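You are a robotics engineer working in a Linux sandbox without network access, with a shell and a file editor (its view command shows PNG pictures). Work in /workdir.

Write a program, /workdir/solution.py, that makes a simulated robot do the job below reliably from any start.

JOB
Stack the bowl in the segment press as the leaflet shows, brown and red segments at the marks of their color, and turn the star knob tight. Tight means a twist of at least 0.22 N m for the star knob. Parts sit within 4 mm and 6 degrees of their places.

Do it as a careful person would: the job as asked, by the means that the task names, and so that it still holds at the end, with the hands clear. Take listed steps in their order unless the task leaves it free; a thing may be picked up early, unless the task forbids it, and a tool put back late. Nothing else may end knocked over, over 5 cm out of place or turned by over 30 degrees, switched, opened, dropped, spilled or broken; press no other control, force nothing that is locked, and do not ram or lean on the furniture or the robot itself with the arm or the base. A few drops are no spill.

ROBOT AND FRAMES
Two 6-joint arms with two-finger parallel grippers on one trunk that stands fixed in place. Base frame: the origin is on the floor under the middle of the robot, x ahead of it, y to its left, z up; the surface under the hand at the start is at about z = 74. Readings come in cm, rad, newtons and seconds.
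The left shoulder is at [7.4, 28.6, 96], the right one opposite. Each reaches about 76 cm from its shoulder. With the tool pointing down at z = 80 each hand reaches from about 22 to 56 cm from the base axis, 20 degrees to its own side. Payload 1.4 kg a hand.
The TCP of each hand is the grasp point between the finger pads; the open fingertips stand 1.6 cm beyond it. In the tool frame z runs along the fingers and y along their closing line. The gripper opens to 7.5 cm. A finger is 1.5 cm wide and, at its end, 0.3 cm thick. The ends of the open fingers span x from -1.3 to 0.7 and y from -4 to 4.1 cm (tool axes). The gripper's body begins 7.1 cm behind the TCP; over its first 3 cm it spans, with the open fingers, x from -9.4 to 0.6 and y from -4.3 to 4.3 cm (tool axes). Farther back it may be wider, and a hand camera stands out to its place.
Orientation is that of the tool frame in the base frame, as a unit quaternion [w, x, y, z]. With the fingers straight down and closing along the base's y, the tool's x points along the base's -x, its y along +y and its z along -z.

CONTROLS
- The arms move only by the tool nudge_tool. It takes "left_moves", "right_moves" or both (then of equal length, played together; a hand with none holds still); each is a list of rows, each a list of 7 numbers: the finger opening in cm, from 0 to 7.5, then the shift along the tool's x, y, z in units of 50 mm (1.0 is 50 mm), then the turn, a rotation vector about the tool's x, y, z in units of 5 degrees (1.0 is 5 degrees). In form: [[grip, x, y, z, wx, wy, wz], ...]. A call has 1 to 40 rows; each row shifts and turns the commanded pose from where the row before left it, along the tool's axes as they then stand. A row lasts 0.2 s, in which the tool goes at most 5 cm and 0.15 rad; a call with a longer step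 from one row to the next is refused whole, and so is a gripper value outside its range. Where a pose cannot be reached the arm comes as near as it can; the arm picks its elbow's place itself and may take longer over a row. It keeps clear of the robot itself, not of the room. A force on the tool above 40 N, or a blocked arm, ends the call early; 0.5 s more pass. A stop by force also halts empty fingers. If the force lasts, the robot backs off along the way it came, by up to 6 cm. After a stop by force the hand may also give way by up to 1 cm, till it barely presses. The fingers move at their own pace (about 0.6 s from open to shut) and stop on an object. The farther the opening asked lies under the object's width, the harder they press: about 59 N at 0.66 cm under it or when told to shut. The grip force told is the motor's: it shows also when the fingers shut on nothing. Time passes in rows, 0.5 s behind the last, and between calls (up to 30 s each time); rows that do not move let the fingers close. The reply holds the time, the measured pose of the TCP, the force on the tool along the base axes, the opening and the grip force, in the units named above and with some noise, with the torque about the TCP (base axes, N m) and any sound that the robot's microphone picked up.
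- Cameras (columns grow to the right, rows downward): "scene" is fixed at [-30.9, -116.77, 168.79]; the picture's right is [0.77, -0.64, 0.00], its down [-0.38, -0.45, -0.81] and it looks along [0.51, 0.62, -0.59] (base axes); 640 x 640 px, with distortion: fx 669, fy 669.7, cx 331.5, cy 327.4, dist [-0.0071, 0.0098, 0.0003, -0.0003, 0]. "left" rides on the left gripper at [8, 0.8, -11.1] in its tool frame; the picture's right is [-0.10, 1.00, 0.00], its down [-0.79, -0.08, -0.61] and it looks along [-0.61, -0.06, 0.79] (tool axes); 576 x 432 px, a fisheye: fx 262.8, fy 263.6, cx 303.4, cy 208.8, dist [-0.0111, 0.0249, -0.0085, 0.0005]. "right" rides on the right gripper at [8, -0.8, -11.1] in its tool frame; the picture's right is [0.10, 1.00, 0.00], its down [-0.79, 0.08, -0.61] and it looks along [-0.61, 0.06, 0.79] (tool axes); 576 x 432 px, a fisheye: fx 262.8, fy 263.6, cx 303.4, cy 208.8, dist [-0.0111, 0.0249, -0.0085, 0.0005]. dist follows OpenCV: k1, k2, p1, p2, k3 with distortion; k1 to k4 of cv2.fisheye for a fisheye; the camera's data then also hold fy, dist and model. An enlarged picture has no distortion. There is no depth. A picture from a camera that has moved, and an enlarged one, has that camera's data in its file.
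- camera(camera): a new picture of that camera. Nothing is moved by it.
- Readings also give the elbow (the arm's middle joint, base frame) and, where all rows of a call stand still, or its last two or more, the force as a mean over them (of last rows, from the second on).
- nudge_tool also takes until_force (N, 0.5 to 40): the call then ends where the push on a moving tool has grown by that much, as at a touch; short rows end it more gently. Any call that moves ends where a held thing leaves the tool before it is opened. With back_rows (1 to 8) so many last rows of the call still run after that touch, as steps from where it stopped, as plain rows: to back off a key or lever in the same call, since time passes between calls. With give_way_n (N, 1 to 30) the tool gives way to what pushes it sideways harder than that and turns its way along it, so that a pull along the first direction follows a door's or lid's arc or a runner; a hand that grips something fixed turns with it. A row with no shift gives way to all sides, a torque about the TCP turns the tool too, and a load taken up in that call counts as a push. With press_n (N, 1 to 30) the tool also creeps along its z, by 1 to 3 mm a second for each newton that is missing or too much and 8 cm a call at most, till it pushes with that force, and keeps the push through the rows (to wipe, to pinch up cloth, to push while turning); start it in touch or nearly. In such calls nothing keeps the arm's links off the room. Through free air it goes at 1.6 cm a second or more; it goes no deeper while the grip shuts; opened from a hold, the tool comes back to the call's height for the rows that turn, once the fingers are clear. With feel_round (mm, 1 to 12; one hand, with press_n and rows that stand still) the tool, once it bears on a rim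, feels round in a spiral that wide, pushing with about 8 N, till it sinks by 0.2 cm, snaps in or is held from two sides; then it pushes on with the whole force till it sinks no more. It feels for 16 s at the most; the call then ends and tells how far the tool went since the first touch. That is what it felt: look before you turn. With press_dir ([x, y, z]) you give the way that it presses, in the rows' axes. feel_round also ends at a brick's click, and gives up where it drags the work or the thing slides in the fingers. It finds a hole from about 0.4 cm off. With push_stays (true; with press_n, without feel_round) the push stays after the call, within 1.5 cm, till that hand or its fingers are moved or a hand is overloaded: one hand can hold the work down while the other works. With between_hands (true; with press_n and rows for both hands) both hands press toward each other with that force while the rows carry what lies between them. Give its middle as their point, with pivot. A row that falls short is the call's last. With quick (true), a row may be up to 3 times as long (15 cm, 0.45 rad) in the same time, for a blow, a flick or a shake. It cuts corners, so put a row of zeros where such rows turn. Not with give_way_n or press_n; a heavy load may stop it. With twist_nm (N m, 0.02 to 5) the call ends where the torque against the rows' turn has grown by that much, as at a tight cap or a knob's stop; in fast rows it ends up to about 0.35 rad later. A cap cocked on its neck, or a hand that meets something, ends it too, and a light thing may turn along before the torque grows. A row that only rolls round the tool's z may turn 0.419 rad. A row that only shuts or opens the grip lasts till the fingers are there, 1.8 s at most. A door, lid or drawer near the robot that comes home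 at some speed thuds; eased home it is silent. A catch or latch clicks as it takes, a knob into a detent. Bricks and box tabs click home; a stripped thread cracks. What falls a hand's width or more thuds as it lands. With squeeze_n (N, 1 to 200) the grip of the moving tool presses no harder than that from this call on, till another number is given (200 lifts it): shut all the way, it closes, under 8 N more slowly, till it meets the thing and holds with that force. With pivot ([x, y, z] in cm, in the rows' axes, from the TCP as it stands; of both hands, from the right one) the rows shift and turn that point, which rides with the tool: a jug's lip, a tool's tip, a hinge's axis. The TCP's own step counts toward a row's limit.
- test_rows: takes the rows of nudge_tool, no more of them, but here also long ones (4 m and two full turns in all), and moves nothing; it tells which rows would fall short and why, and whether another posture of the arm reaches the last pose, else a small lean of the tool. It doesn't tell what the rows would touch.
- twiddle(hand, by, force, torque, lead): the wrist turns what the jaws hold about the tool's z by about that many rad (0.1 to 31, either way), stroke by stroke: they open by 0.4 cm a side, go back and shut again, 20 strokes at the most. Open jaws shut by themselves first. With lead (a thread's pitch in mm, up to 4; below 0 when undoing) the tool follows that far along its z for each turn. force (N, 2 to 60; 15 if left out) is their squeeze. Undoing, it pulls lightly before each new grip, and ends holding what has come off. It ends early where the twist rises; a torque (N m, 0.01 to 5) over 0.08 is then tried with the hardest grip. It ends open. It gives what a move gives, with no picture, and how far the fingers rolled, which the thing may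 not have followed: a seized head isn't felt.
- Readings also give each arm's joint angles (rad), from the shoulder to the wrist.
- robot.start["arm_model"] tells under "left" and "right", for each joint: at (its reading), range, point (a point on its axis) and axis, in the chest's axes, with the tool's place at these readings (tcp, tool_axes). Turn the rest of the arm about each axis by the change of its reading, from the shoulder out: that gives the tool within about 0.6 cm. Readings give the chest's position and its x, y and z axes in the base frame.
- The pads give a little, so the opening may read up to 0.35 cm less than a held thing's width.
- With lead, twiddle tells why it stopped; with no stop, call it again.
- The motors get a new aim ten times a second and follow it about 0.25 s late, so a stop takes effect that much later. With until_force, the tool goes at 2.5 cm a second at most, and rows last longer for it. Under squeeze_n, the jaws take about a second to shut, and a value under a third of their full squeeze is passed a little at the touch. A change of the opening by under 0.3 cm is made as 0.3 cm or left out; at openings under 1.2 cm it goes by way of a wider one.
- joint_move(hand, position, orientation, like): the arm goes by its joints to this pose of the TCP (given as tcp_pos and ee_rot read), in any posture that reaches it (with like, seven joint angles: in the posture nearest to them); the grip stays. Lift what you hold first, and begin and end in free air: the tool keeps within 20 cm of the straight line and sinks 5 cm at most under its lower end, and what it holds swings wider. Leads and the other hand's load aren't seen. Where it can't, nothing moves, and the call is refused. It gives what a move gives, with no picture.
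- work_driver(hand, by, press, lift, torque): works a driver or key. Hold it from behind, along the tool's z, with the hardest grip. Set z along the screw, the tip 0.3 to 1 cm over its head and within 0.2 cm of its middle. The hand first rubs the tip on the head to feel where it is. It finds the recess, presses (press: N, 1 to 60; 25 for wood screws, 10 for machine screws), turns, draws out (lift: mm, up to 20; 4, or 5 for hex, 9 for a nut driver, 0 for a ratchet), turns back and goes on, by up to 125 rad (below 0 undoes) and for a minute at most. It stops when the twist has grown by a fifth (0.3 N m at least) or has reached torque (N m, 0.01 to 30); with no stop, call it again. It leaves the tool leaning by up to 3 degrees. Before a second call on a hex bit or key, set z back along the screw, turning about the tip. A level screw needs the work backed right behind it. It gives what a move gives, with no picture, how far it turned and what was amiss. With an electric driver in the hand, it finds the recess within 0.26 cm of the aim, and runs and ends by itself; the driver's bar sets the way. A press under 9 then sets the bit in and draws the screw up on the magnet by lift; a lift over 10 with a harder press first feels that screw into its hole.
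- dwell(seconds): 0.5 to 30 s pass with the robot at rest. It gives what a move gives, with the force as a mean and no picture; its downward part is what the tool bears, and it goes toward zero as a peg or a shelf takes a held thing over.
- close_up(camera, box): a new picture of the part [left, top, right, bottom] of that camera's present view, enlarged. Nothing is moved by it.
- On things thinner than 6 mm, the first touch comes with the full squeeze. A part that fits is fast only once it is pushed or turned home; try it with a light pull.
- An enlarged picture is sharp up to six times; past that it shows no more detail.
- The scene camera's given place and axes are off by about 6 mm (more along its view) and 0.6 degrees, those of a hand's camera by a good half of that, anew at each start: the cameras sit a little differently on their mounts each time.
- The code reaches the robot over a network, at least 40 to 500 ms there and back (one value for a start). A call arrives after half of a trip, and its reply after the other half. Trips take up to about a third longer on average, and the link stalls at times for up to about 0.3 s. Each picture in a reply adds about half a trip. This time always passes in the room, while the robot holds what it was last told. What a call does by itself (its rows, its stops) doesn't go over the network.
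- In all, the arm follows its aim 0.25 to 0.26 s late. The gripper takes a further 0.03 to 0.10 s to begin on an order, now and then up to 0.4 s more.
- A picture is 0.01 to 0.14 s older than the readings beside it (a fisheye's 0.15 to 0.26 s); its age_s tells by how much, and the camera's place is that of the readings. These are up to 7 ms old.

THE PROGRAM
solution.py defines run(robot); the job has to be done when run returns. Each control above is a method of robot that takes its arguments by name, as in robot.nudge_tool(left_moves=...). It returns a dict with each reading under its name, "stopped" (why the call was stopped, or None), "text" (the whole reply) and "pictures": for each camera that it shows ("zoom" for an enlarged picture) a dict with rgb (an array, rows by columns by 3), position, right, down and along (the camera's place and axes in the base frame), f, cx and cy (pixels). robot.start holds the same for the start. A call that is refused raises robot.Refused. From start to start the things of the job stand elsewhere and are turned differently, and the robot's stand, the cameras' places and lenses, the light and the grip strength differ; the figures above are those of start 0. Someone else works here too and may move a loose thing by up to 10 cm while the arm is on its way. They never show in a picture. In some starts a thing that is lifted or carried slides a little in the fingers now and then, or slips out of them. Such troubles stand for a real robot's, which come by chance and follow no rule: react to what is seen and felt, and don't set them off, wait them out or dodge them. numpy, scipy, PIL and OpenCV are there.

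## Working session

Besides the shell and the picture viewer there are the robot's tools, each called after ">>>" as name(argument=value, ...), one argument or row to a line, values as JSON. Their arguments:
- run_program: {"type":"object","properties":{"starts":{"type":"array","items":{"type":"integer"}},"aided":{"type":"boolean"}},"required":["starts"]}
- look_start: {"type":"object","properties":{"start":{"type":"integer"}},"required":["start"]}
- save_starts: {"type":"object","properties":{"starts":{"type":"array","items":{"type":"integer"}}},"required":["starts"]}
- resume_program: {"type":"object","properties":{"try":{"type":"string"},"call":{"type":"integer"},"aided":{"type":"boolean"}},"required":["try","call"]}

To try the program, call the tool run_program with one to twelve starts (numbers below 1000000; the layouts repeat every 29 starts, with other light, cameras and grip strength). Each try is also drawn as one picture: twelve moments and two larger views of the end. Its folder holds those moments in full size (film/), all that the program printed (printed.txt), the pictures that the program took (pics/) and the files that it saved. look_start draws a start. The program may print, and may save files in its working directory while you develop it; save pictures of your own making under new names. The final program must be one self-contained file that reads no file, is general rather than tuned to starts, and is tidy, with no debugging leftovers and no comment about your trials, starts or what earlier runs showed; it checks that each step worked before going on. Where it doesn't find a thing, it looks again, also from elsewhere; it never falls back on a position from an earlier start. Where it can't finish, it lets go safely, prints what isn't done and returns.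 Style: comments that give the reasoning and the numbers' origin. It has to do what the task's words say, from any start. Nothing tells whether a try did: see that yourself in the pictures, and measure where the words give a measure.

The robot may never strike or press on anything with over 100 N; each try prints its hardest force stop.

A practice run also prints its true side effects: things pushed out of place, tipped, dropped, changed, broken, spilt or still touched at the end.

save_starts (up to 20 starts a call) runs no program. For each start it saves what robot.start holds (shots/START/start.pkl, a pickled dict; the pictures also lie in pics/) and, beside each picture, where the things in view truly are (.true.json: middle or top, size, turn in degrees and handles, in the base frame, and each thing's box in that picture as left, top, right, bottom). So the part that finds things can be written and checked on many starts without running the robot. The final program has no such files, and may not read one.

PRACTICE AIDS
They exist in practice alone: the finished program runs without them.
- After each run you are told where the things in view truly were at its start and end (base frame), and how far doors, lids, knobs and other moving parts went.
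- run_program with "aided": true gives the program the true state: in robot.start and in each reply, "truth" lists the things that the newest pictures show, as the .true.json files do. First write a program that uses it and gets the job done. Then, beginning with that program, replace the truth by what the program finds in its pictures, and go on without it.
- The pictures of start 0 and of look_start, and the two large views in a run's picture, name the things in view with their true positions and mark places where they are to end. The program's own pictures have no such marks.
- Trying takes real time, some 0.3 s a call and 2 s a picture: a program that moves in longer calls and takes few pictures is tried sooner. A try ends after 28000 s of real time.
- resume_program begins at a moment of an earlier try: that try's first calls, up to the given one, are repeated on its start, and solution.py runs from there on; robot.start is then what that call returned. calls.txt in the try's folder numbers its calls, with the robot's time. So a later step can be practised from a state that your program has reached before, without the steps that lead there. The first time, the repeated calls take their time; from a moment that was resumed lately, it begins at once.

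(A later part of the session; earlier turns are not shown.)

```bash
cd /workdir/dev/src; cat 37_parts.py 38_find.py; cat ../t_find.py
```

```text
# ---------------------------------------------------------------------------------------------
# The loose parts. Each has its origin at half height, with z up as it sits in the press.
# ---------------------------------------------------------------------------------------------
class Kind:
    """A sort of part.

    folds: how often it repeats in a turn about z (0 if it is round). flips: whether upside down is the same.
    rests: the ways it can lie, as the direction that then points down.
    pinches: (where the fingertips go, closing direction, width, extra cost).
    slack: how far it may be let go tilted and still fall into the intended rest.
    """

    def __init__(self, name, colour, shape, folds, flips, rests, pinches, squeeze, slack=0.0):
        self.name, self.colour, self.shape, self.folds = name, colour, shape, folds
        self.rests, self.pinches, self.squeeze, self.slack = unit(rests), pinches, squeeze, slack
        self.solids, self.radius = shape.solids, shape.radius
        self.half = float(shape.corners[:, 2].max())
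        steps = folds or 24
        self.symmetries = np.array([spin(Z * 2 * np.pi * k / steps) @ spin(X * np.pi * flip)
                                    for flip in range(1 + flips) for k in range(steps)])

    def lying(self, down, yaw):
        """The pose in which it lies on z = 0 with that direction down."""
        R = turn(Z * yaw) @ (turn(X * np.pi) if down[2] > 0.999 else turn_onto(down, -Z))
        return pose(R, -Z * (self.shape.corners @ R[2]).min())

    def nearest_rest(self, T):
        """The rest that a pose is nearest to, as a direction of this very pose, and the angle to it."""
        down = -T[2, :3]
        rests = np.vstack([self.rests @ S[:3, :3].T for S in self.symmetries])
        best = rests[(rests @ down).argmax()]
        return best, float(np.arccos(min(best @ down, 1.0)))

    def like(self, T, model):
        """The description of pose T, among those that symmetry allows, which is nearest to a model pose."""
        T = max((T @ S for S in self.symmetries), key=lambda pose_: np.trace(model[:3, :3].T @ pose_[:3, :3]))
        return T if self.folds else T @ spin(Z * yaw_of(inverse(T) @ model))


def cylinder(radius, low, high, sides=24):
    return prism_edges(regular(radius, sides), low, high), [prism_corners(regular(radius, sides), low, high)]


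def across(width, z, count):
    return [(Z * z, polar(1, np.pi * k / count), width, 0.0) for k in range(count)]


def segment_kind(wood):
    """A twelfth of a ring, with its long face toward +x."""
    polygon = [(-1.2, -1.195), (1.2, -1.84), (1.2, 1.84), (-1.2, 1.195)]
    shape = Shape(prism_edges(polygon, -1.1, 1.1), [prism_corners(polygon, -1.1, 1.1)], 0.15)
    # The slanted faces give a poorer hold than the parallel ones, but only they can turn it off its long face.
    pinches = [(0 * X, X, 2.4, 0.0), (0 * X, Z, 2.2, 0.0), (0.1 * X, Y, 3.4, 1.5)]
    return Kind(wood + " segment", wood, shape, 1, True, [-Z, X, -X, polar(1, 105 * DEG)], pinches, 25, 20 * DEG)


def ring_kind(wood, outer, inner):
    """A twelve-sided ring, 1.9 high; outer and inner are the distances of its flats from the axis."""
    out, hole = (regular(r / np.cos(15 * DEG), 12, 15 * DEG) for r in (outer, inner))
    shape = Shape(prism_edges(out, -0.95, 0.95) + prism_edges(hole[::-1], -0.95, 0.95),
                  [prism_corners([out[k - 1], out[k], hole[k], hole[k - 1]], -0.95, 0.95) for k in range(12)])
    pinches = [(polar((outer + inner) / 2, angle, -0.25), polar(1, angle), outer - inner, 0.0) for angle in POCKETS]
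    return Kind(wood + " ring", wood, shape, 12, True, [-Z], pinches, 45)


def spider_kind():
    """A hub with three fins, whose chamfered steps lie 1 mm inside the three rings."""
    low, profile, steps = -3.55, [(1.0, -3.55)], []
    for radius, top in ((5.1, -0.83), (4.0, 1.1), (3.0, 3.05)):
        corners = [(radius, low), (radius, top - 0.54), (radius - 0.32, top)]
        profile, steps, low = profile + corners, steps + [[(0, low), *corners, (0, top)]], top
    hub, solids = cylinder(1.13, -3.55, 3.55, 16)
    edges = [e for e in hub if e[1][2] > 0] + painted(regular(0.55, 12), 3.55)
    fin = [e for e in prism_edges(profile + [(1.0, low)], -0.31, 0.31) if max(e[0][0], e[1][0]) > 1.1]
    pinches = []
    for angle in np.arange(3) * 120 * DEG:
        T = spin(Z * angle) @ spin(X * 90 * DEG)
        edges += placed(T, fin)
        solids += [carry(T, prism_corners(step, -0.31, 0.31)) for step in steps]
        pinches += [(polar(r, angle, z), polar(1, angle + 90 * DEG), 0.62, cost)
                    for r, z, cost in ((2.4, 0.6, 0.0), (2.7, -0.8, 0.0), (3.4, -1.2, 0.3))]
    lying = polar(np.cos(15 * DEG), 60 * DEG, np.sin(15 * DEG))
    return Kind("spider", "orange", Shape(edges, solids), 3, False, [-Z, lying], pinches, 30, 20 * DEG)


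def disc_kind():
    (plate, plate_solid), (foot, foot_solid) = cylinder(4.17, -1.5, 0, 36), cylinder(2.38, 0.01, 1.5)
    shape = Shape(plate + foot + painted(regular(0.55, 12), 1.5), plate_solid + foot_solid)
    return Kind("base disc", "walnut", shape, 0, False, [-Z], across(4.76, 0.45, 12), 30)


def washer_kind():
    edges, solids = cylinder(1.71, -0.75, 0.75)
    edges += painted(regular(0.57, 12), 0.75) + painted(regular(0.57, 12), -0.75, -Z)
    return Kind("washer", "steel", Shape(edges, solids, 0.1), 0, True, [-Z, X], across(3.42, 0.0, 12), 25, 30 * DEG)


def knob_kind():
    """A hub under a core with six lobes. Black on black, only its outline and its top's rim can be seen."""
    hub, solids = cylinder(0.95, -1.45, -0.15, 16)
    edges = [e for e in hub if e[1][2] < -1.4 or e[4]] + painted(regular(1.5), 1.38)
    solids.append(prism_corners(regular(1.45, 12), -0.15, 1.45))
    lobe, (lobe_solid,) = cylinder(0.69, -0.15, 1.3, 16)
    for angle in POCKETS[::2]:
        T = spin(Z * angle) @ shift(X * 1.69)
        edges += placed(T, [e[:4] + (True,) for e in lobe if e[0][0] + e[1][0] > -0.5])
        solids.append(carry(T, lobe_solid))
    return Kind("star knob", "black", Shape(edges, solids, 0.1), 6, False, [-Z, Z, polar(1, 30 * DEG)],
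                across(4.76, 0.3, 3), 25)


MAPLE, WALNUT, PADAUK = (segment_kind(wood) for wood in ("maple", "walnut", "padauk"))
RINGS = [ring_kind("walnut", 7.6, 5.2), ring_kind("maple", 6.5, 4.1), ring_kind("padauk", 5.4, 3.1)]
SPIDER, DISC, WASHER, KNOB = spider_kind(), disc_kind(), washer_kind(), knob_kind()
# How many there are, the largest first: a piece of a ring could otherwise pass for a segment.
STOCK = {**dict.fromkeys([*RINGS, SPIDER, DISC], 1), MAPLE: 6, WALNUT: 3, PADAUK: 3, KNOB: 1, WASHER: 1}
# ---------------------------------------------------------------------------------------------
# Finding the board and the parts in pictures. A body is a pair of solids and their pose.
# ---------------------------------------------------------------------------------------------
class Ground:
    """The board of 87 x 40 cm on the table; its origin is the middle of its top."""

    HALF = np.array([20.0, 43.5])
    SOLIDS = Solids([prism_corners(rectangle(-20, 20, -43.5, 43.5), TABLE - BOARD, 0)])

    def __init__(self, views, near):
        """The board is where a frame of the table's green fits round a field without green."""
        cell, corner = 0.25, np.asarray(near[:2]) - [45, 75]
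        picture, seen = from_above(views, BOARD, corner, (400, 600), cell)
        red_green, green_blue = np.moveaxis(chroma(picture, [1, 1, 1]), -1, 0)
        green = (red_green < -0.07) & (red_green - green_blue < -0.2)
        votes, best = (seen * np.where(green, 1, -0.5)).astype(np.float32), -np.inf
        for yaw in np.arange(-12, 12.1, 0.5) * DEG:
            local = (np.stack(np.mgrid[-130:131, -205:206], -1) * cell) @ turn(Z * yaw)[:2, :2]
            outside = (np.abs(local) - self.HALF).max(-1)
            scores = cv2.matchTemplate(votes, (np.sign(outside) * (np.abs(outside) < 3)).astype(np.float32),
                                       cv2.TM_CCORR)
            if scores.max() > best:
                best, index = scores.max(), np.unravel_index(scores.argmax(), scores.shape)
                self.pose = pose(turn(Z * yaw), [*(corner + cell * np.add(index, [130, 205])), BOARD])

    def outside(self, points):
        """How far points lie outside the board's outline; negative over it."""
        return (np.abs(carry(inverse(self.pose), points)[..., :2]) - self.HALF).max(-1)

    def level(self, points):
        return np.where(self.outside(points) < 0, BOARD, TABLE)

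    def grey(self, views):
        """The board's colour in these views; most of it is bare."""
        points = carry(self.pose, [[x, y, 0] for x in range(-18, 19) for y in range(-42, 43)])
        pixels = [(view, view.project(points)) for view in views]
        colours = np.vstack([view.rgb[tuple(p[view.shows(p)].astype(int).T[::-1])] for view, p in pixels]) + 4.0
        hues = chroma(colours, [1, 1, 1])
        return np.median(colours[np.abs(hues - np.median(hues, 0)).max(1) < 0.06], 0)

    def region(self, view):
        """The pixels in which parts may show: the board and a strip of the table round it."""
        strip = Solids([prism_corners(rectangle(-33, 26, -58, 58), TABLE - BOARD, 1)])
        points = view.on_level(np.stack(np.mgrid[:view.size:4, :view.size:4][::-1], -1), BOARD + 0.5)
        inside = (strip.distance(carry(inverse(self.pose), points.reshape(-1, 3))) < 0).reshape(points.shape[:2])
        return cv2.resize(inside.astype(np.uint8), (view.size, view.size), interpolation=cv2.INTER_NEAREST) > 0

    def rim(self, view):
        """The pixels of the board's edge, whose plywood looks like maple."""
        mask = np.zeros((view.size, view.size), np.uint8)
        corners = np.c_[rectangle(-20, 20, -43.5, 43.5), np.zeros(4)]
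        for a, b in zip(corners, np.roll(corners, -1, 0)):
            line = carry(self.pose, np.linspace(a, b, 30))
            line = line[(line - view.eye) @ view.pose[:3, 2] > 4]
            facing = np.cross(self.pose[:3, :3] @ (b - a), Z) @ (view.eye - carry(self.pose, a)) > 0
            for piece in zip(line, line[1:]):
                pixels = view.project(np.vstack([piece, piece - Z * (BOARD - TABLE) * facing]))
                hull = cv2.convexHull(np.clip(pixels, -3000, 3000).astype(np.int32))
                cv2.fillConvexPoly(mask, hull, 1)
                cv2.polylines(mask, [hull], True, 1, int(np.clip(0.9 * view.scale(piece[0]), 1, 100)))
        return mask > 0


def in_line(view, point, radius, bodies):
    """The bodies that overlap, as the camera sees them, a ball round a point."""
    ray, out = unit(point - view.eye), []
    for solids, T in bodies:
        middle = carry(T, solids.middle) - view.eye
        if middle @ ray > -solids.radius and norm(np.cross(middle, ray)) < solids.radius + 1.2 * radius:
            out.append((solids, T))
    return out


def covered(view, bodies, grown=0.0):
    """The pixels that show the bodies, or lie within grown cm of them."""
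    mask = np.zeros((view.size, view.size), np.uint8)
    for solids, T in bodies:
        middle = carry(T, solids.middle)
        if (middle - view.eye) @ view.pose[:3, 2] > 0.6 * solids.radius:
            pixels = 2 * int(min(grown * view.scale(middle), 25)) + 1
            mask |= cv2.dilate(view.silhouette(solids, T), np.ones((pixels, pixels)))
    return mask > 0


def band_round(silhouette, pixels):
    return cv2.dilate(silhouette, np.ones((2 * pixels + 3,) * 2)) - cv2.dilate(silhouette, np.ones((3, 3)))


def rate(view, kind, fit, others):
    """Give a fit its score from 0 to 1: its edges match, it has its colour, and that colour ends with it."""
    silhouette = view.silhouette(kind.solids, fit.pose)
    judged = (view.blind == 0) & ~others
    inside, mask = (cv2.erode(silhouette, np.ones((3, 3))) > 0) & judged, view.mask(kind.colour)
    if inside.sum() > 0.3 * silhouette.sum() and fit.count:
        band = (band_round(silhouette, max(2, int(0.4 * view.scale(fit.pose[:3, 3])))) > 0) & judged
        spill = 0.0 if kind is WASHER else (mask & band).sum() / max(band.sum(), 1)
        fit.score = (0.35 + 0.65 * fit.match) * min(1.0, 0.1 + mask[inside].mean()) * (1 - 0.6 * spill)
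    return fit


def orientations(kind, leaning):
    """Poses on z = 0 in which the part may lie; leaning ones are tipped over an edge."""
    poses = []
    for down in kind.rests:
        repeats = kind.folds if abs(down[2]) > 0.99 else 1 + kind.flips * (abs(down[0]) > 0.99)
        yaws = np.arange(0, 360 / repeats, min(15, 120 / repeats) * (1 + leaning)) if repeats else [0]
        poses += [kind.lying(down, yaw * DEG) for yaw in yaws]
    if leaning:
        tilt = np.arctan2(1.5, 1.1 * kind.radius)
        turned = [turn(polar(tilt, way)) @ T[:3, :3] for T in poses for way in POCKETS[::2]]
        poses = [pose(R, -Z * (kind.shape.corners @ R[2]).min()) for R in turned]
    return poses


def search(view, kind, point, reach, bodies, ground, guesses=None):
    """The best fit of a part within reach of a point, from any rest or from the guessed poses.

    Outlines are compared in a small picture. Parts at the board's edge or on the press may lean.
    """
    small = view.towards(point, kind.radius + reach + 1.2, np.clip(45 / kind.radius, 9, 18))
    bodies = in_line(view, point, kind.radius + reach, bodies)
    in_front = [(solids, T) for solids, T in bodies if solids is not PRESS.solids]
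    others, scale = covered(small, in_front), small.scale(point)
    vague = (small.blind > 0) | others | (ground.rim(small) if kind.colour == "maple" else False)
    colour = np.where(vague, 0.4, small.mask(kind.colour)).astype(np.float32)
    uneven = abs(ground.outside(point)) < kind.radius or point[2] > BOARD + kind.half + 1.5

    def best_of(poses, tilt):
        ranked = []
        for T in poses:
            start, fill, span = np.zeros(2), 0.0, reach * scale
            if kind is not WASHER:
                silhouette = small.silhouette(kind.solids, T)
                template = silhouette - 0.7 * band_round(silhouette, int(0.5 * scale)).astype(np.float32)
                cut = int(reach * scale)
                fills = cv2.matchTemplate(colour, template[cut:-cut, cut:-cut], cv2.TM_CCORR) / silhouette.sum()
                start, fill, span = np.subtract(cv2.minMaxLoc(fills)[3], cut), fills.max(), 4
            shifts = start + square_grid(span, 2)
            edges = edge_scores(Outline(small, kind.shape, T, most=90), shifts, 3)
            ranked.append((fill + edges.max(), swung(small, T, shifts[edges.argmax()])))
        fits = []
        for _, T in sorted(ranked, key=lambda entry: -entry[0])[:5]:
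            spread = [1.5, 1.5, 1.0 if uneven else 0.25, tilt, tilt, 0.3]
            if guesses is None and not uneven:
                T[:3, 3] = small.on_level(small.project(T[:3, 3]), BOARD if ground.outside(point) < 0 else TABLE)
                T[:3, 3] = small.on_level(small.project(T[:3, 3]), T[2, 3] - (kind.shape.corners @ T[2, :3]).min())
            fits.append(rate(small, kind, fit_edges(small, kind.shape, T, spread, 6, bodies), others))
        return max(fits, key=lambda fit: fit.score), tilt

    def laid(poses):
        floor = max(ground.level(point), point[2] - kind.half - 1.0) if uneven else ground.level(point)
        return [pose(T[:3, :3], small.on_level(small.centre, floor + T[2, 3])) for T in poses]

    poses = guesses or laid(orientations(kind, False))
    fit, tilt = best_of(poses, 0.015)
    if uneven:
        # A free tilt always fits a little better, so it has to win clearly.
        loose = [best_of(poses, 0.2)]
        if guesses is None and max(fit.score, loose[0][0].score) < 0.85:
            loose.append(best_of(laid(orientations(kind, True)), 0.2))
        fit, tilt = max([(fit, tilt)] + loose, key=lambda entry: entry[0].score - 0.2 * entry[1])
    if fit.count and view.scale(point) > 1.2 * scale:
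        spread = [1.5, 1.5, 1.0 if uneven else 0.25, tilt, tilt, 0.3]
        fine = fit_edges(view, kind.shape, fit.pose, spread, int(2.5 * view.scale(point) / scale), bodies)
        fit.pose, fit.information = fine.pose, fine.information
    return fit


def seeds(view, kind, bodies, ground):
    """Places in a view where a part may be that the bodies do not explain: (promise, point, reach)."""
    free = ground.region(view) & (view.blind == 0) & ~covered(view, bodies, 0.5)
    if kind is WASHER:
        # Steel has no colour of its own; its hole and its highlights show as spots.
        grey = np.log(view.smooth.mean(-1) + 14)
        spots = cv2.cornerMinEigenVal(cv2.GaussianBlur(grey, (0, 0), 1.5), 11)
        mask = (spots > 2.5e-4) & free & view.mask("steel")
    else:
        mask = view.mask(kind.colour) & free & ~(ground.rim(view) if kind.colour == "maple" else False)
    mask = cv2.morphologyEx(mask.astype(np.uint8), cv2.MORPH_OPEN, np.ones((3, 3)))
    count, labels, boxes, _ = cv2.connectedComponentsWithStats(mask)
    cut = np.unique(labels[cv2.dilate(np.pad(view.blind[2:-2, 2:-2], 2, constant_values=1), np.ones((5, 5))) > 0])
    found = []
    for label in np.flatnonzero(boxes[:, 4] > 25)[1:]:
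        x, y, width, height, area = boxes[label]
        point = view.on_level(np.array([x + width / 2, y + height / 2]), BOARD + kind.half)
        point = view.on_level(view.project(point), ground.level(point) + kind.half)
        scale = view.scale(point)
        size = max(width, height) / scale / 2
        if size < 2.5 * kind.radius + 3 and area / scale ** 2 > (0.15 if kind is WASHER else 0.45 * kind.radius ** 2):
            promise = (0.4 if label in cut else 1) / norm(point - view.eye)
            found.append((promise, point, np.clip(size - 0.7 * kind.radius, 1.6, 5) + 2 * (label in cut)))
    return found


def discover(views, kind, bodies, ground, least=0.62):
    """Fits of all parts of a kind that the views show besides the bodies, the best first."""
    found, tried = [], []
    for _ in range(3):  # parts that touch form one blob, which gives them up one after the other
        known = list(bodies) + [(kind.solids, fit.pose) for fit in found]
        places = [(*seed, view) for view in views for seed in seeds(view, kind, known, ground)]
        before = len(found)
        for _, point, reach, view in sorted(places, key=lambda place: -place[0])[:30]:
            if any(norm(point - fit.pose[:3, 3]) < kind.radius for fit in found[before:]) or \
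                    any(view is old and norm(point - spot) < 0.7 for old, spot in tried):
                continue
            tried.append((view, point))
            fit = search(view, kind, point, reach, list(bodies) + [(kind.solids, f.pose) for f in found], ground)
            apart = all(norm(fit.pose[:3, 3] - other.pose[:3, 3]) > 1.9 for other in found)
            if fit.score > least and apart:
                found.append(fit)
        if len(found) == before:
            break
    return sorted(found, key=lambda fit: -fit.score)
from partfit import *
import time
ims=[]
for r in (sys.argv[1:] or DATA):
    V=tiles(r); P=CAL[r][0]; t=time.time(); g=Ground(V,P[:3,3]); print(r,'board',(g.pose[:2,3]-P[:2,3]).round(1),round(yaw_of(g.pose)/DEG,1),'%.1fs'%(time.time()-t))
    for side in('left','right'):
        W=[v for v in V if v.log['side']==side]; grey=g.grey(W)
        for v in W: v.grey=grey
    bodies=[(PRESS.solids,P)]; C=tocal(r); truth=truth_of(int(r.split('_')[1])); line=''
    for kind,n in STOCK.items():
        t=time.time(); F=discover(V,kind,bodies,g); line+=f' | {kind.name[:8]} {time.time()-t:.1f}s'
        for i,f in enumerate(F):
            down,ang=kind.nearest_rest(f.pose); tilt=np.degrees(np.arccos(abs(f.pose[2,2])))
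            tt=[x for x in truth if kind.name in x['name'] and 'spider' not in x['name']]
            line+=f' {"EXTRA" if i>=n else ""}{f.score:.2f}'+(f't{tilt:.0f}' if tilt>4 else '')
            if tt:
                x=min(tt,key=lambda x:norm(carry(C,x['centre'])-f.pose[:3,3])); d=norm(carry(C,x['centre'])-f.pose[:3,3]); xt=min(x['tilt'],180-x['tilt'])
                if d>.8 or abs(xt-tilt)>6 or ('seg' in x['name'] and x['tilt']==0 and abs(wrap(yaw_of(f.pose)-yaw_of(C)-(x['yaw']+90)*DEG))>.15): line+=f'[BAD d{d:.1f} t{xt}]'
            if i>=n or f.score<.75 or tilt>4 or line.endswith(']'):
                v=max(V,key=lambda v:v.scale(f.pose[:3,3])*v.shows(v.project(carry(f.pose,kind.shape.corners))).mean()**3*((f.pose[:3,3]-v.eye)@v.pose[:3,2]>5))
                im=crop(v,kind.shape,f.pose,1.5); cv2.putText(im,f'{r} {kind.name} {f.score:.2f}',(3,18),0,.6,(255,255,0),2); ims.append(im)
        if len(F)<n: line+=' MISSING'
        bodies+=[(kind.solids,f.pose) for f in F[:n]]
    print(line)
mont(ims[:40],'/tmp/a.png',8,220)
```

```bash
cd /workdir/dev/src; cat 40_chain.py 45_hand.py 50_arm.py
```

```text
# ---------------------------------------------------------------------------------------------
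# Kinematics of one arm, from robot.start["arm_model"].
# ---------------------------------------------------------------------------------------------
JOINTS = [0, 1, 3, 4, 5, 6]  # the third of the seven readings belongs to no joint


def turns(axis, angles):
    """Rotation matrices about one axis, for many angles."""
    K = np.cross(np.eye(3), axis)
    angles = np.asarray(angles)[..., None, None]
    return np.eye(3) + np.sin(angles) * K + (1 - np.cos(angles)) * (K @ K)


def angle_about(axis, a, b):
    return np.arctan2(np.cross(a, b) @ axis, (a * b).sum(-1) - (a @ axis) * (b @ axis))


def apply(matrices, vectors):
    return np.einsum("...ij,...j->...i", matrices, vectors)


class Chain:
    """Base turn, three parallel pitch joints, wrist yaw and roll."""

    def __init__(self, start, side):
        model = start["arm_model"][side]
        chest = pose(Rotation.from_matrix(np.array(start["chest axes"]).T).as_matrix(), start["chest position"])
        self.at = np.array(model["at"])[JOINTS]
        self.low, self.high = np.array(model["range"])[JOINTS].T
        self.points = carry(chest, np.array(model["point"])[JOINTS])
        self.axes = unit(np.array(model["axis"])[JOINTS]) @ chest[:3, :3].T
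        self.tool = chest @ pose(Rotation.from_matrix(np.array(model["tool_axes"]).T).as_matrix(), model["tcp"])
        self.wrist = self.points[5] + self.axes[5] * ((self.points[4] - self.points[5]) @ self.axes[5])

    def links(self, q):
        """The motion of each link from where the model has it."""
        T, out = np.eye(4), []
        for point, axis, angle in zip(self.points, self.axes, q - self.at):
            R = turn(axis * angle)
            T = T @ pose(R, point - R @ point)
            out.append(T)
        return out

    def forward(self, q):
        return self.links(q)[-1] @ self.tool

    def joint_points(self, q):
        return np.array([carry(T, p) for T, p in zip(self.links(q), self.points)])

    def jacobian(self, q):
        links = self.links(q)
        axes = np.array([T[:3, :3] @ a for T, a in zip(links, self.axes)])
        levers = (links[-1] @ self.tool)[:3, 3] - [carry(T, p) for T, p in zip(links, self.points)]
        return np.vstack([np.cross(axes, levers).T, axes.T])

    def backward(self, tools):
        """The joint angles (elbow up) for one or many tool poses; not a number beyond the arm's length."""
        (a1, n, _, _, a5, a6), (p1, p2, p3, p4, _, _) = self.axes, self.points
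        motion = np.asarray(tools) @ inverse(self.tool)
        wrist = apply(motion[..., :3, :3], self.wrist) + motion[..., :3, 3]
        t1 = angle_about(a1, self.wrist - p1, wrist - p1)
        undo = turns(a1, -t1)
        rest = undo @ motion[..., :3, :3]
        roll_axis = rest @ a6
        way = np.sign(n @ np.cross(a5, a6))
        t5 = np.arcsin(np.clip(way * roll_axis @ n, -1, 1)) - np.arcsin(way * a6 @ n)
        pitch = angle_about(n, turns(a5, t5) @ a6, roll_axis)
        t6 = angle_about(a6, a5, turns(a5, -t5) @ turns(n, -pitch) @ rest @ a5)
        reach = p1 + apply(undo, wrist - p1) - turns(n, pitch) @ (self.wrist - p4) - p2
        upper, fore = p3 - p2, p4 - p3
        bend = angle_about(n, upper, fore)
        cosine = ((reach ** 2).sum(-1) - upper @ upper - fore @ fore) / (2 * norm(upper) * norm(fore))
        t3 = np.sign(bend) * np.arccos(np.where(np.abs(cosine) < 1, cosine, np.nan)) - bend
        t2 = angle_about(n, upper + turns(n, t3) @ fore, reach)
        q = self.at + np.stack([t1, t2, t3, pitch - t2 - t3, t5, t6], -1)
        middle = (self.low + self.high) / 2
        return middle + wrap(q - middle)

    def leeway(self, q):
        """How far the joints are from the nearest end of a range."""
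        return np.nan_to_num(np.minimum(q - self.low, self.high - q).min(-1), nan=-9.0)

    def nearest(self, tool, q, leeway):
        """Joint angles within the ranges that bring the TCP to its place, with the least lean of the tool."""
        weight = np.array([1, 1, 1, 2, 2, 2.0])
        for _ in range(25):
            miss, J = weight * gap(self.forward(q), tool), weight[:, None] * self.jacobian(q)
            pull = J.T @ miss
            J[:, ((q <= self.low + leeway) & (pull < 0)) | ((q >= self.high - leeway) & (pull > 0))] = 0
            step = np.linalg.solve(J.T @ J + 0.5 * np.eye(6), J.T @ miss)
            q = np.clip(q + step * min(1, 0.3 / max(np.abs(step).max(), 1e-9)), self.low + leeway, self.high - leeway)
            if np.abs(step).max() < 1e-3:
                break
        return q


# ---------------------------------------------------------------------------------------------
# The gripper in its tool frame, from the data sheet and from pictures of it.
# ---------------------------------------------------------------------------------------------
TIP = 1.6
FINGER_FRONT = 0.62
# Sections of a finger: z, x of its back edge, and its inner and outer face's distance from the pad.
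FINGER = [(TIP, -0.47, 0.0, 0.28), (0.2, -1.74, 0.01, 0.52), (-1.15, -2.97, 0.09, 0.75), (-4.05, -5.6, 0.1, 1.96),
          (-5.5, -9.4, 0.1, 2.45), (-7.1, -9.4, 0.1, 2.45)]


def finger_solids(opening):
    return [np.array([[x, side * (opening / 2 + y), z] for z, back, inner, outer in pair
                      for x in (back, FINGER_FRONT) for y in (inner, outer)])
            for side in (-1, 1) for pair in (FINGER[0:3:2], FINGER[2:4], FINGER[3:6:2], FINGER[4:6])]


def finger_outline(opening):
    """The lines along which the hand's camera sees the fingers against the background."""
    line = [(-4.83, 0.22, -3.2), (-1.74, 0.01, 0.2), (-0.47, 0.01, TIP), (0.61, 0.01, TIP), (0.61, 0.278, TIP),
            (0.63, 0.754, -1.15), (0.63, 1.96, -4.05)]
    lines = [(np.array(line) + Y * opening / 2) * [1, side, 1] for side in (-1, 1)]
    edges = [(a, b, X, X, False) for points in lines for a, b in zip(points, points[1:])]
    return Shape(edges, [prism_corners(rectangle(-9, 0, -4, 4), -10, -8)], spacing=0.1)


@functools.lru_cache(maxsize=None)
def hand_solids(tenths, side):
    """Fingers at an opening in mm, their slides, the body, the wrist motors, and the camera on its stalk."""
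    camera = np.array([8, 0.8 if side == "left" else -0.8, -11.1])
    cube = prism_corners(rectangle(-1.4, 1.4, -1.4, 1.4), -1.2, 2.2) @ turn(Y * 142 * DEG).T + camera
    stalk = [end + d for end in ([-2, 0, -13.0], camera + [0.6, 0, -0.8])
             for d in prism_corners(rectangle(0, 0.1, -0.7, 0.7), -0.7, 0.7)]
    return Solids(finger_solids(tenths / 10) + [
        prism_corners(rectangle(-9.6, 0.7, -4.4, 4.4), -9.6, -5.5), cube, stalk,
        prism_corners(regular(3.3, 8), -21, -9.6) - 4.4 * X, prism_corners(rectangle(-9.6, -7, -2, 2), -13, -9.6)])


def hand(opening, side):
    return hand_solids(int(round(10 * np.clip(opening, 0, 7.5))), side)
# ---------------------------------------------------------------------------------------------
# One arm: where it truly is, how it is moved, and its camera.
# ---------------------------------------------------------------------------------------------
class Arm:
    """Joint angles come in three sorts: aim is commanded, read is told, joints is what they truly are.

    errors, which the Gauge finds, holds six joint offsets, a shift of the whole arm, and for each joint the
    share of its lag (aim less read) by which its link lags further, unseen by the motor.
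    """

    def __init__(self, robot, side):
        self.robot, self.side = robot, side
        self.chain = Chain(robot.start, side)
        self.errors = np.zeros(15)
        self.note(robot.start)
        self.aim, self.grip = self.read.copy(), 7.5
        self.lens = robot.start["pictures"][side]
        self.mount = inverse(self.read_pose) @ camera_pose(self.lens)
        self.foot = self.chain.points[0]
        self.grey = np.full(3, 140.0)  # the board's colour as this camera sees it, once that is measured

    def note(self, reply):
        w, x, y, z = reply[self.side + "_ee_rot"]
        self.read_pose = pose(Rotation.from_quat([x, y, z, w]).as_matrix(), reply[self.side + "_tcp_pos"])
        # The TCP's pose is told more finely than the joint angles are, except with the arm stretched out.
        coarse, fine = np.array(reply[self.side + "_joint angles"])[JOINTS], self.chain.backward(self.read_pose)
        self.read = fine if np.abs(np.nan_to_num(fine) - coarse).max() < 0.004 else coarse
        self.opening, self.squeeze = reply[self.side + "_opening"], reply[self.side + "_gripper_force"]
        self.force = np.array(reply.get(self.side + "_mean force", reply[self.side + "_force"]))
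        self.reply = reply

    @property
    def joints(self):
        return self.read + self.errors[:6] - self.errors[9:] * (self.aim - self.read)

    def tool_at(self, q):
        return shift(self.errors[6:9]) @ self.chain.forward(q)

    def joints_for(self, tools):
        return self.chain.backward(shift(-self.errors[6:9]) @ tools)

    def leeway(self, q):
        return self.chain.leeway(q - self.errors[:6])

    @property
    def tool(self):
        return self.tool_at(self.joints)

    @property
    def camera(self):
        return self.tool @ self.mount

    def anchor(self, aim=None):
        """Make the commanded pose known: joint_move sets it outright, while rows only add to it."""
        aim = self.aim if aim is None else aim
        T = self.chain.forward(aim)
        x, y, z, w = Rotation.from_matrix(T[:3, :3]).as_quat().tolist()
        self.note(self.robot.joint_move(hand=self.side, position=T[:3, 3].tolist(), orientation=[w, x, y, z],
                                        like=np.insert(aim, 2, 0).tolist()))
        self.aim = aim

    def rows(self, aims, pace):
        """Rows through a chain of aims, at pace times the longest step allowed, easing in and out."""
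        aims = np.array([self.aim] + list(aims))
        lengths = [0.0]
        for a, b in zip(aims, aims[1:]):
            steps = np.array([self.chain.jacobian(a + t * (b - a)) @ (b - a) for t in (0, 0.33, 0.67, 1)])
            lengths.append(lengths[-1] + max(np.linalg.norm(steps[:, :3], axis=1).max() / 5,
                                             np.linalg.norm(steps[:, 3:], axis=1).max() / 0.15, 1e-6))
        whole = lengths[-1] / (0.93 * pace)
        weights = np.r_[0.5, np.ones(int(np.ceil(whole - 1.2))), 0.5, 0.2] if whole > 2 else np.ones(int(whole) + 1)
        rows, T = [], self.chain.forward(self.aim)
        for s in np.cumsum(weights) / weights.sum() * lengths[-1]:
            aim = np.array([np.interp(s, lengths, column) for column in aims.T])
            step = inverse(T) @ self.chain.forward(aim)
            rows.append((aim, np.r_[step[:3, 3] / 5, turn_vector(step[:3, :3]) / (5 * DEG)].tolist()))
            T = T @ step
        return rows

    def play(self, rows, **options):
        """Send rows in calls of 40 at the most. Returns why the arm was stopped, if it was."""
        for first in range(0, len(rows), 40):
            batch = rows[first:first + 40]
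            moves = [[float(self.grip)] + row for _, row in batch]
            self.note(self.robot.nudge_tool(**{self.side + "_moves": moves}, **options))
            self.aim = batch[-1][0]
            if self.reply["stopped"]:
                self.aim = self.read.copy()
                return self.reply["stopped"]
        return None

    def lag(self, q, way):
        """The lag that friction leaves after moving that way; the shoulder's grows with the arm's reach."""
        points = self.chain.joint_points(q)
        friction = np.array([7.5, max(0.8 * norm((points[5] - points[1])[:2]) - 4, 6), 18, 19, 16, 14])
        return (friction * way + [0, -4, -2.5, 0, 0, 0]) / 1000

    def aim_for(self, q, way):
        return q - self.errors[:6] + (1 + self.errors[9:]) * self.lag(q, way)

    def follow(self, path, pace=1.0, still=1, **options):
        """Go through a list of true joint angles, leading each joint by its lag."""
        aims, last, aim = [], self.joints, self.aim
        for q in path:
            moving = np.abs(q - last) > 0.002
            aim = np.where(moving, self.aim_for(q, np.sign(q - last)), aim)
            aims.append(np.clip(aim, self.chain.low + 0.003, self.chain.high - 0.003))
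            last = np.where(moving, q, last)
        return self.play(self.rows(aims, pace) + [(aims[-1], [0.0] * 6)] * still, **options)

    def set_grip(self, opening, **options):
        self.grip = opening
        return self.play([(self.aim, [0.0] * 6)], **options)

    def window(self, low, high):
        """An enlarged picture between two corners, given as slopes off the camera's axis."""
        f, centre, size = self.lens["f"], np.array([self.lens["cx"], self.lens["cy"]]), self.lens["rgb"].shape[1::-1]
        # The enlargement spans the box's corners after undistorting, so the box is found by iteration.
        # The lens is close enough to an ideal fisheye for that.
        box = np.arctan([low, high])
        for _ in range(12):
            corners = np.array([[x, y] for x in box[:, 0] for y in box[:, 1]])
            angles = np.maximum(np.linalg.norm(corners, axis=1, keepdims=True), 1e-6)
            slopes = corners * np.tan(np.minimum(angles, 1.4)) / angles
            box = box + 0.7 * (np.arctan([low, high]) - np.arctan([slopes.min(0), slopes.max(0)]))
            box = np.clip(box, -centre / f, (size - centre) / f)
        reply = self.robot.close_up(camera=self.side, box=(centre + f * box).ravel().tolist())
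        picture = reply["pictures"]["zoom"]
        view = View(picture["rgb"], picture["f"], [picture["cx"], picture["cy"]], self.camera, self.grey)
        view.blind = cv2.dilate(view.silhouette(hand(self.opening, self.side), self.tool, 9), np.ones((7, 7)))
        return view

    def look(self, points, least=0.2):
        """An enlarged picture of some points."""
        local = carry(inverse(self.camera), points)
        slopes = np.clip(local[:, :2] / np.maximum(local[:, 2:], 1), [-1.5, -1.05], [1.5, 0.4])
        middle, half = (slopes.min(0) + slopes.max(0)) / 2, max(np.ptp(slopes, axis=0).max(), least) / 2
        return self.window(middle - half, middle + half)

    def find_mount(self):
        """Find how the camera sits on the hand from the outline of the fingers, which must be empty."""
        view = self.window([-0.55, -0.55], [0.55, 0.55])
        view.pose, view.blind = self.mount, np.zeros_like(view.blind)
        shape, spread = finger_outline(self.opening), [0.5, 0.3, 0.5, 0.005, 0.005, 0.005]
        fit = max((fit_edges(view, shape, T, spread, 20, prior=np.eye(4))
                   for T in slide_onto_edges(view, shape, np.eye(4), 0.7)), key=lambda fit: fit.match)
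        if fit.match > 0.7:
            self.mount = inverse(fit.pose) @ self.mount
        return fit.match > 0.7


class Gauge:
    """A Kalman filter over the errors of both arms and the press's x, y and yaw, fed with views of the press."""

    def __init__(self, arms):
        # Offsets that add up to the stated 2 to 6 degrees; the first joint has by far the most play.
        mean = [0, 0, -0.015, -0.015, 0, 0, -0.6, 0, 0.3, 0.33, 0.04, 0.03, 0.08, 0.08, 0.1]
        spread = [0.015, 0.01, 0.015, 0.04, 0.035, 0.045, 1.2, 0.4, 0.3, 0.1, 0.03, 0.03, 0.06, 0.06, 0.06]
        self.arms, self.state = arms, np.r_[mean, mean, 0, 0, 0]
        self.covariance = np.diag(np.square(np.r_[spread, spread, 1, 1, 1]))
        for number, arm in enumerate(arms):
            arm.errors = self.state[15 * number:15 * number + 15]

    @property
    def press(self):
        return pose(turn(Z * self.state[32]), [self.state[30], self.state[31], BOARD])

    def forget_press(self, T):
        self.state[30:] = T[0, 3], T[1, 3], yaw_of(T)
        self.covariance[30:], self.covariance[:, 30:] = 0, 0
        self.covariance[30:, 30:] = np.diag([25, 25, 0.1])

    def update(self, arm, view, fit):
        """Take in a fit of the press to a view that the arm has just taken; both move to the new camera pose."""
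        seen, first = inverse(view.pose) @ fit.pose, 15 * self.arms.index(arm)
        for may_have_moved in (False, True):
            T = arm.camera @ seen
            lever = np.eye(6)
            lever[:3, 3:] = np.cross(T[:3, 3] - arm.tool[:3, 3], np.eye(3))
            J = lever @ arm.chain.jacobian(arm.joints)
            H = np.zeros((6, 33))
            H[:, first:first + 15] = np.c_[J, np.eye(6)[:, :3], -J * (arm.aim - arm.read)]
            H[[0, 1, 5], [30, 31, 32]] = -1
            # What this model of an arm leaves unexplained is about 0.8 mm and 0.2 degrees at the tool.
            noise = lever @ np.diag([0.08 ** 2] * 3 + [0.0035 ** 2] * 3) @ lever.T
            noise += np.linalg.inv(fit.information + 1e-3 * np.eye(6))
            miss, weight = gap(T, self.press), np.linalg.inv(H @ self.covariance @ H.T + noise)
            if may_have_moved or miss @ weight @ miss < 60:
                break
            self.forget_press(T)
        if miss @ weight @ miss < 100:
            gain = self.covariance @ H.T @ weight
            self.state += gain @ miss
            self.covariance -= gain @ H @ self.covariance
        view.pose, fit.pose = arm.camera, arm.camera @ seen
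```

```bash
cd /workdir/dev; cat tools.py partfit.py replay.py hook0.py exp1.py build.py; sed -n 1,40p ba.py
```

```text
import glob, json, pickle, sys, os
import numpy as np, cv2
from PIL import Image
np.set_printoptions(suppress=True,linewidth=180,precision=3)
def rundir(n): return sorted(glob.glob(f'/workdir/runs/{int(n):03d}_*'))[0]
def loadpic(path):
    d=json.load(open(path[:-4]+'.json')); d={k:(np.array(v) if isinstance(v,list) else v) for k,v in d.items()}
    d['rgb']=np.array(Image.open(path).convert('RGB')); d['path']=path; return d
def pic(run,n): return loadpic(glob.glob(f'{rundir(run)}/pics/{n:03d}_*.png')[0])
def zooms(run): return [loadpic(p) for p in sorted(glob.glob(f'{rundir(run)}/pics/*_zoom.png'))]
def loadsrc(g,upto=99):
    for p in sorted(glob.glob('/workdir/dev/src/*.py')):
        if int(os.path.basename(p)[:2])<=upto: exec(compile(open(p).read(),p,'exec'),g)
from mont import mont
def truth_of(k):
    out={}
    for f in glob.glob(f'/workdir/shots/{k%29}/pics/*.true.json'):
        for t in json.load(open(f))['things']: out[(t['name'],tuple(t['centre']))]=t
    return list(out.values())
def runlog(run): return pickle.load(open(rundir(run)+'/log.pkl','rb'))
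def rundir(n):
    if isinstance(n,str) and '_' in n: a,b=n.split('_'); return f'/workdir/runs/{int(a):03d}_start{b}'
    return sorted(glob.glob(f'/workdir/runs/{int(n):03d}_*'))[0]
def zoompaths(run): return sorted(glob.glob(f'{rundir(run)}/pics/*_zoom.png'),key=lambda p:int(os.path.basename(p).split('_')[0]))
DATA=['9_7']+[f'10_{k}' for k in (3,8,14,15,17,23,25,28)]
def views_of(run,View,tag=None,side=None):
    z=zoompaths(run); out=[]
    for l in runlog(run):
        if l['what']=='view' and (tag is None or l['tag']==tag) and (side is None or l['side']==side):
            d=loadpic(z[l['zoom']]); v=View(d['rgb'],d['f'],[d['cx'],d['cy']],l['pose'],l.get('grey',np.full(3,140.))); v.log=l; out.append(v)
    return out
def gamma(im,g=.5): return (255*(im/255.)**g).astype(np.uint8)
from ba import *
loadsrc(globals())
CAL=pickle.load(open('/workdir/dev/calibrated.pkl','rb'))
def tiles(r):
    V=views_of(r,View,'survey')
    for v,(T,b) in zip(V,CAL[r][1]): v.pose=T; v.blind=np.unpackbits(b).reshape(576,576)
    return V
def tocal(r):
    tp=[t for t in truth_of(int(r.split('_')[1])) if 'press' in t['name']][0]
    return CAL[r][0]@inverse(pose(turn(Z*(tp['yaw']+180)*DEG),tp['centre'][:2]+[75.5]))
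def seg(p):
    poly=[(-p['d'],-p['a']),(p['d'],-p['b']),(p['d'],p['b']),(-p['d'],p['a'])]
    return Shape(prism_edges(poly,-p['h'],p['h']),[prism_corners(poly,-p['h'],p['h'])],.15)
def ring(p):
    c=np.cos(15*DEG); o=regular(p['A']/c,12,15*DEG); i=regular(p['a']/c,12,15*DEG)
    return Shape(prism_edges(o,-p['h'],p['h'])+prism_edges(i[::-1],-p['h'],p['h']),[prism_corners([o[k-1],o[k],i[k],i[k-1]],-p['h'],p['h']) for k in range(12)])
def cyl(r,a,b,n=24): return prism_edges(regular(r,n),a,b)
def disc(p):
    return Shape(cyl(p['R'],0,p['h'],36)+cyl(p['r'],p['h']+.01,p['H'])+painted(regular(p['o'],12),p['H']),[prism_corners(regular(p['R'],36),0,p['h']),prism_corners(regular(p['r']),p['h'],p['H'])])
def washer(p):
    return Shape(cyl(p['R'],-p['h'],p['h'])+painted(regular(p['o'],12),p['h'])+painted(regular(p['o'],12),-p['h'],-Z),[prism_corners(regular(p['R']),-p['h'],p['h'])],.1)
def spider(p):
    prof=[(.9,0)]; S=[]; E=[]; low=0
    for k in range(3):
        r,z=p[f'r{k}'],p[f'z{k}']; pts=[(r,low),(r,z-p['cz']),(r-p['cr'],z)]; prof+=pts
        S.append([(0,low)]+pts+[(0,z)]); low=z
    prof.append((.9,low)); up=spin(X*90*DEG); solids=[prism_corners(regular(p['hub'],12),0,p['top'])]
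    for k in range(3):
        T=spin(Z*k*120*DEG)@up; e=prism_edges(prof,-p['t'],p['t'])
        E+=placed(T,[x for x in e if max(x[0][0],x[1][0])>1]); solids+=[carry(T,prism_corners(s,-p['t'],p['t'])) for s in S]
    E+=[e for e in cyl(p['hub'],0,p['top'],16) if e[4] or e[0][2]>1]+painted(regular(p['o'],12),p['top'])
    return Shape(E,solids)
def collect(name,make,par,T_of,minscale=9,runs=DATA,reach=1.0):
    sh=make(par); Vs=[];Ts=[]
    for r in runs:
        V=tiles(r); C=tocal(r)
        for T0 in T_of(r):
            T0=C@T0
            for v in V:
                if v.scale(T0[:3,3])<minscale or (T0[:3,3]-v.eye)@v.pose[:3,2]<5 or not v.shows(v.project(carry(T0,sh.corners))).all(): continue
                f=max((fit_edges(v,sh,T,[.5,.5,.1,.01,.01,.1],6) for T in slide_onto_edges(v,sh,T0,reach,tries=2)),key=lambda f:f.match)
                if f.match>.45: Vs.append(v); Ts.append(f.pose)
    print(name,len(Vs)); return Vs,Ts
def listed(word,off=(0,0,0),dyaw=0):
    return lambda r:[pose(turn(Z*(t['yaw']+dyaw)*DEG),t['centre'])@shift(off) for t in truth_of(int(r.split('_')[1])) if word in t['name'] and t['tilt']==0]
def crop(v,sh,T,pad=1.25):
    im=draw(v,sh,T); u=v.project(carry(T,sh.corners)); c=(u.min(0)+u.max(0))/2; h=np.ptp(u,axis=0).max()/2*pad
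    s=300/(2*h); M=np.array([[s,0,150-s*c[0]],[0,s,150-s*c[1]]]); im=cv2.warpAffine(v.rgb,M,(300,300),flags=cv2.INTER_CUBIC)
    for p in Outline(v,sh,T,most=3000).pixels: q=M@np.r_[p,1]; cv2.circle(im,(int(q[0]*8),int(q[1]*8)),4,(0,255,255),-1,cv2.LINE_AA,shift=3)
    return im
def knob(p):
    E=[];S=[prism_corners(regular(p['core'],12),p['z0'],p['top']),prism_corners(regular(p['hub'],12),0,p['z0'])]
    for k in range(6):
        T=spin(Z*k*60*DEG)@shift(X*p['at']); poly=regular(p['lobe'],16,np.pi/16)
        E+=placed(T,[e[:4]+(True,) for e in prism_edges(poly,p['z0'],p['z1']) if e[0][0]+e[1][0]>-.7*p['lobe']]); S.append(carry(T,prism_corners(poly,p['z0'],p['z1'])))
    E+=[e for e in cyl(p['hub'],0,p['z0'],16) if e[1][2]<.1 or e[4]]
    return Shape(E,S,.1)
def at(d,z,yaws=(0,)): return lambda r:[inverse(tocal(r))@pose(turn(Z*y*DEG),[*d[r],z]) for y in yaws] if r in d else []
"""calibrated views from exp1 logs"""
from tools import *
loadsrc(globals())
from ba import draw
class Fake: pass
def replay(r,verbose=False):
    rob=Fake(); rob.start=pickle.load(open(rundir(r)+'/start.pkl','rb')); arms=[Arm(rob,s) for s in('left','right')]; A={a.side:a for a in arms}; g=Gauge(arms)
    def put(v):
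        a=A[v.log['side']]; a.aim,a.read,a.opening=v.log['aim'],v.log['read'],v.log['opening']; v.pose=a.camera
        v.blind=cv2.dilate(v.silhouette(hand(a.opening,a.side),a.tool,9),np.ones((7,7))); return a
    mounts=pickle.load(open('/workdir/dev/mounts.pkl','rb'))
    for side in A:
        v=views_of(r,View,'fingers',side)[1]; a=put(v); a.window=lambda *x:v; ok=a.find_mount()
        if verbose: print(ok,(gap(a.mount,mounts[r,side])*[10,10,10,1000,1000,1000]).round(1),'at tcp',(carry(a.mount@inverse(mounts[r,side]),[0,0,1.])*10).round(1))
    tp=[t for t in truth_of(int(r.split('_')[1])) if 'press' in t['name']][0]; first=True
    for v in views_of(r,View,'calib'):
        a=put(v); f=find_press(v,tp['centre'],8)
        if first: g.forget_press(f.pose); first=False
        e=gap(f.pose,g.press); g.update(a,v,f)
        if verbose: print('   %.2f/%.1f'%(norm(e[:3]),norm(e[3:])/DEG),end='')
    if verbose: print('\n',r,g.press[:2,3]-tp['centre'][:2],wrap(yaw_of(g.press)-(tp['yaw']+180)*DEG)/DEG)
    V=views_of(r,View,'survey')
    for v in V: v.arm=put(v)
    return g,V
if __name__=='__main__':
    ims=[]; out={}
    for r in DATA:
        g,V=replay(r,True); out[r]=(g.press,[(v.pose,np.packbits(v.blind)) for v in V],g.state)
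        y0=-85 if g.press[1,3]<0 else -35
        p,seen=from_above([V[i] for i in(2,3,8,9,0,1,6,7,4,5,10,11)],BOARD,(10,y0),(300,520),.25); ims.append(p[::-1,::-1].astype(np.uint8))
    pickle.dump(out,open('/workdir/dev/calibrated.pkl','wb'))
    Image.fromarray(np.vstack([np.hstack(ims[i:i+3]) for i in(0,3,6)])).save('/tmp/a.png')
import pickle, time
np.set_printoptions(suppress=True,linewidth=180,precision=3)
LOG=[]; TAG=['']; NZ=[0]
def save_log(): pickle.dump(LOG,open('log.pkl','wb'))
def state(a): return dict(side=a.side,aim=a.aim.copy(),read=a.read.copy(),offsets=a.offsets.copy(),opening=a.opening,grip=a.grip,force=a.force,mount=a.mount.copy(),t=a.reply['t'],tag=TAG[0])
_play=Arm.play
def play(self,rows,**o):
    before=state(self); out=_play(self,rows,**o)
    LOG.append(dict(state(self),what='play',before=before,aims=np.array([r[0] for r in rows]),stopped=out,options=o))
    if out or 'reach' in self.reply['text'][:300]: print('   !!',self.side,out,self.reply['text'][:200])
    return out
Arm.play=play
_window=Arm.window
def window(self,low,high):
    v=_window(self,low,high); v.number=NZ[0]; NZ[0]+=1
    LOG.append(dict(state(self),what='view',zoom=v.number,pose=v.pose.copy(),low=low,high=high)); save_log(); return v
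Arm.window=window
DOWN=np.diag([-1.,1,-1])
def over(arm,bearing,r,z,lean,roll=0):
    R=turn(Z*bearing)@turn(-Y*lean)@turn(Z*roll)@DOWN
    cam=arm.chain.points[0]*[1,1,0]+polar(r,bearing,z)
    return pose(R,cam-R@arm.mount[:3,3])
def run(robot):
    pickle.dump({k:v for k,v in robot.start.items()},open('start.pkl','wb'))
    arms=[Arm(robot,s) for s in('left','right')]
    P=np.array([t for t in robot.start['truth'] if 'press' in t['name']][0]['centre']); P[2]=75.5
    rng=np.random.default_rng(int(P[0]*10))
    out={'left':1,'right':-1}
    for a in arms:
        a.anchor(); a.follow([a.chain.backward(over(a,out[a.side]*20*DEG,16,113,12*DEG))])
    for a in arms:
        for b in (45,0,-45):
            TAG[0]='survey'
            q=a.chain.backward(over(a,out[a.side]*b*DEG,16,113,12*DEG)); print(q,a.chain.leeway(q))
            a.grip=0.; a.follow([q],still=3)
            a.window([-1.15,-1.0],[0.05,0.2]); a.window([-0.05,-1.0],[1.15,0.2])
        TAG[0]='calib'; n=0
        for _ in range(20000):
            bearing=np.arctan2(*(P-a.chain.points[0])[1::-1])+rng.uniform(-.6,.6)
            T=over(a,bearing,rng.uniform(15,50),rng.uniform(104,118),rng.uniform(-.1,.7),rng.uniform(-1.9,1.9)); T=T@spin(X*rng.uniform(-.5,.5))
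            q=a.chain.backward(T)
            if a.chain.leeway(q)<.06 or T[2,3]<99 or abs(q[0])>1.1 or T[0,3]>52 or T[0,3]<22 or abs(T[1,3]-30*out[a.side])>36: continue
            l=carry(inverse(T@a.mount),P+[0,0,3]); u=l[:2]/l[2]
            if l[2]<5 or abs(u[0])>.6 or not -.75<u[1]<-.3 or norm(l)>62: continue
            a.follow([q],still=2); a.look([P+d for d in([14,0,0],[-14,0,0],[0,14,0],[0,-14,0],[0,0,17])]); n+=1
            if n==6: break
        TAG[0]='fingers'
        a.follow([a.chain.backward(over(a,-out[a.side]*15*DEG,27,108,0))])
        for g in (7.5,3.5,1.5):
            a.set_grip(g); a.set_grip(g); a.window([-.55,-.45],[.55,.65])
        a.follow([a.chain.backward(over(a,out[a.side]*45*DEG,16,113,12*DEG))])
    save_log()
"""python3 dev/build.py [extra dev files]: concatenates src/ (+ dev files) into solution.py"""
import glob,sys
parts=[open(p).read() for p in sorted(glob.glob('/workdir/dev/src/*.py'))]+[open('/workdir/dev/'+p).read() for p in sys.argv[1:]]
text='\n\n\n'.join(p.strip('\n') for p in parts)+'\n'
compile(text,'solution.py','exec'); open('/workdir/solution.py','w').write(text); print(text.count('\n'),'lines')
"""offline: fit shape parameters + one pose per view"""
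from tools import *
loadsrc(globals(),39)
def draw(view,shape,T,hiders=(),im=None,col=(0,255,255)):
    im=view.rgb.copy() if im is None else im
    o=Outline(view,shape,T,hiders,most=5000)
    for u in o.pixels: cv2.circle(im,(int(round(u[0]*8)),int(round(u[1]*8))),5,col,-1,cv2.LINE_AA,shift=3)
    return im
def darkmask(v,thr=62):
    g=cv2.GaussianBlur(v.rgb,(0,0),2).astype(int); m=((g.max(2)<thr)&(g.max(2)-g.min(2)<14)).astype(np.uint8)
    m=cv2.morphologyEx(m,cv2.MORPH_OPEN,np.ones((9,9))); v.blind=cv2.dilate(m,np.ones((13,13)))
def bundle(make,par,free,views,Ts,widths=(3,2,1.5,1,1,1),spread=None,hiders=None,verbose=True):
    par=dict(par); Ts=list(Ts); pri=list(Ts)
    for width in widths:
        sh=make(par); dsh=[]
        for k in free:
            q=dict(par); q[k]+=1e-4; s2=make(q)
            if len(s2.points)!=len(sh.points): q[k]-=2e-4; s2=make(q); dsh.append((sh.points-s2.points)/1e-4)
            else: dsh.append((s2.points-sh.points)/1e-4)
        n=len(free)+6*len(views); data=[]
        for i,(v,T) in enumerate(zip(views,Ts)):
            o=Outline(v,sh,T,hiders[i] if hiders else (),most=4000); off,w=o.edges(int(2.5*width)+2); J6=o.jacobian()
            J=np.zeros((len(o),n)); J[:,len(free)+6*i:len(free)+6*i+6]=J6
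            for j,d in enumerate(dsh): J[:,j]=(J6[:,:3]*(d[o.index]@T[:3,:3].T)).sum(1)
            data.append((J,off,w))
        J=np.vstack([d[0] for d in data]); off=np.vstack([d[1] for d in data]); w=np.vstack([d[2] for d in data])
        st=np.zeros(n); K=np.r_[np.full(len(free),1.0),np.tile(1/np.square(spread if spread is not None else [3,3,3,.2,.2,.2]),len(views))]
        pull=np.r_[np.zeros(len(free)),np.concatenate([gap(T,P) for T,P in zip(Ts,pri)])]
        for _ in range(10):
            near=w*np.exp(-.5*((off-(J@st)[:,None])/width)**2); tot=near.sum(1); tg=(near*off).sum(1)/np.maximum(tot,1e-9); tr=.2*tot/(tot+.25)/width**2
            H=J.T@(tr[:,None]*J)+np.diag(K); st=np.linalg.solve(H,J.T@(tr*tg)+K*pull)
        for j,k in enumerate(free): par[k]+=st[j]
        Ts=[nudged(T,st[len(free)+6*i:len(free)+6*i+6]) for i,T in enumerate(Ts)]
    sd=np.sqrt(np.diag(np.linalg.inv(H)))
    if verbose:
        print(' '.join(f'{k}={par[k]:.3f}({sd[j]:.3f})' for j,k in enumerate(free)))
        print('match',(w*(np.abs(off-(J@st)[:,None])<1.6)).max(1).mean())
    return par,Ts
```

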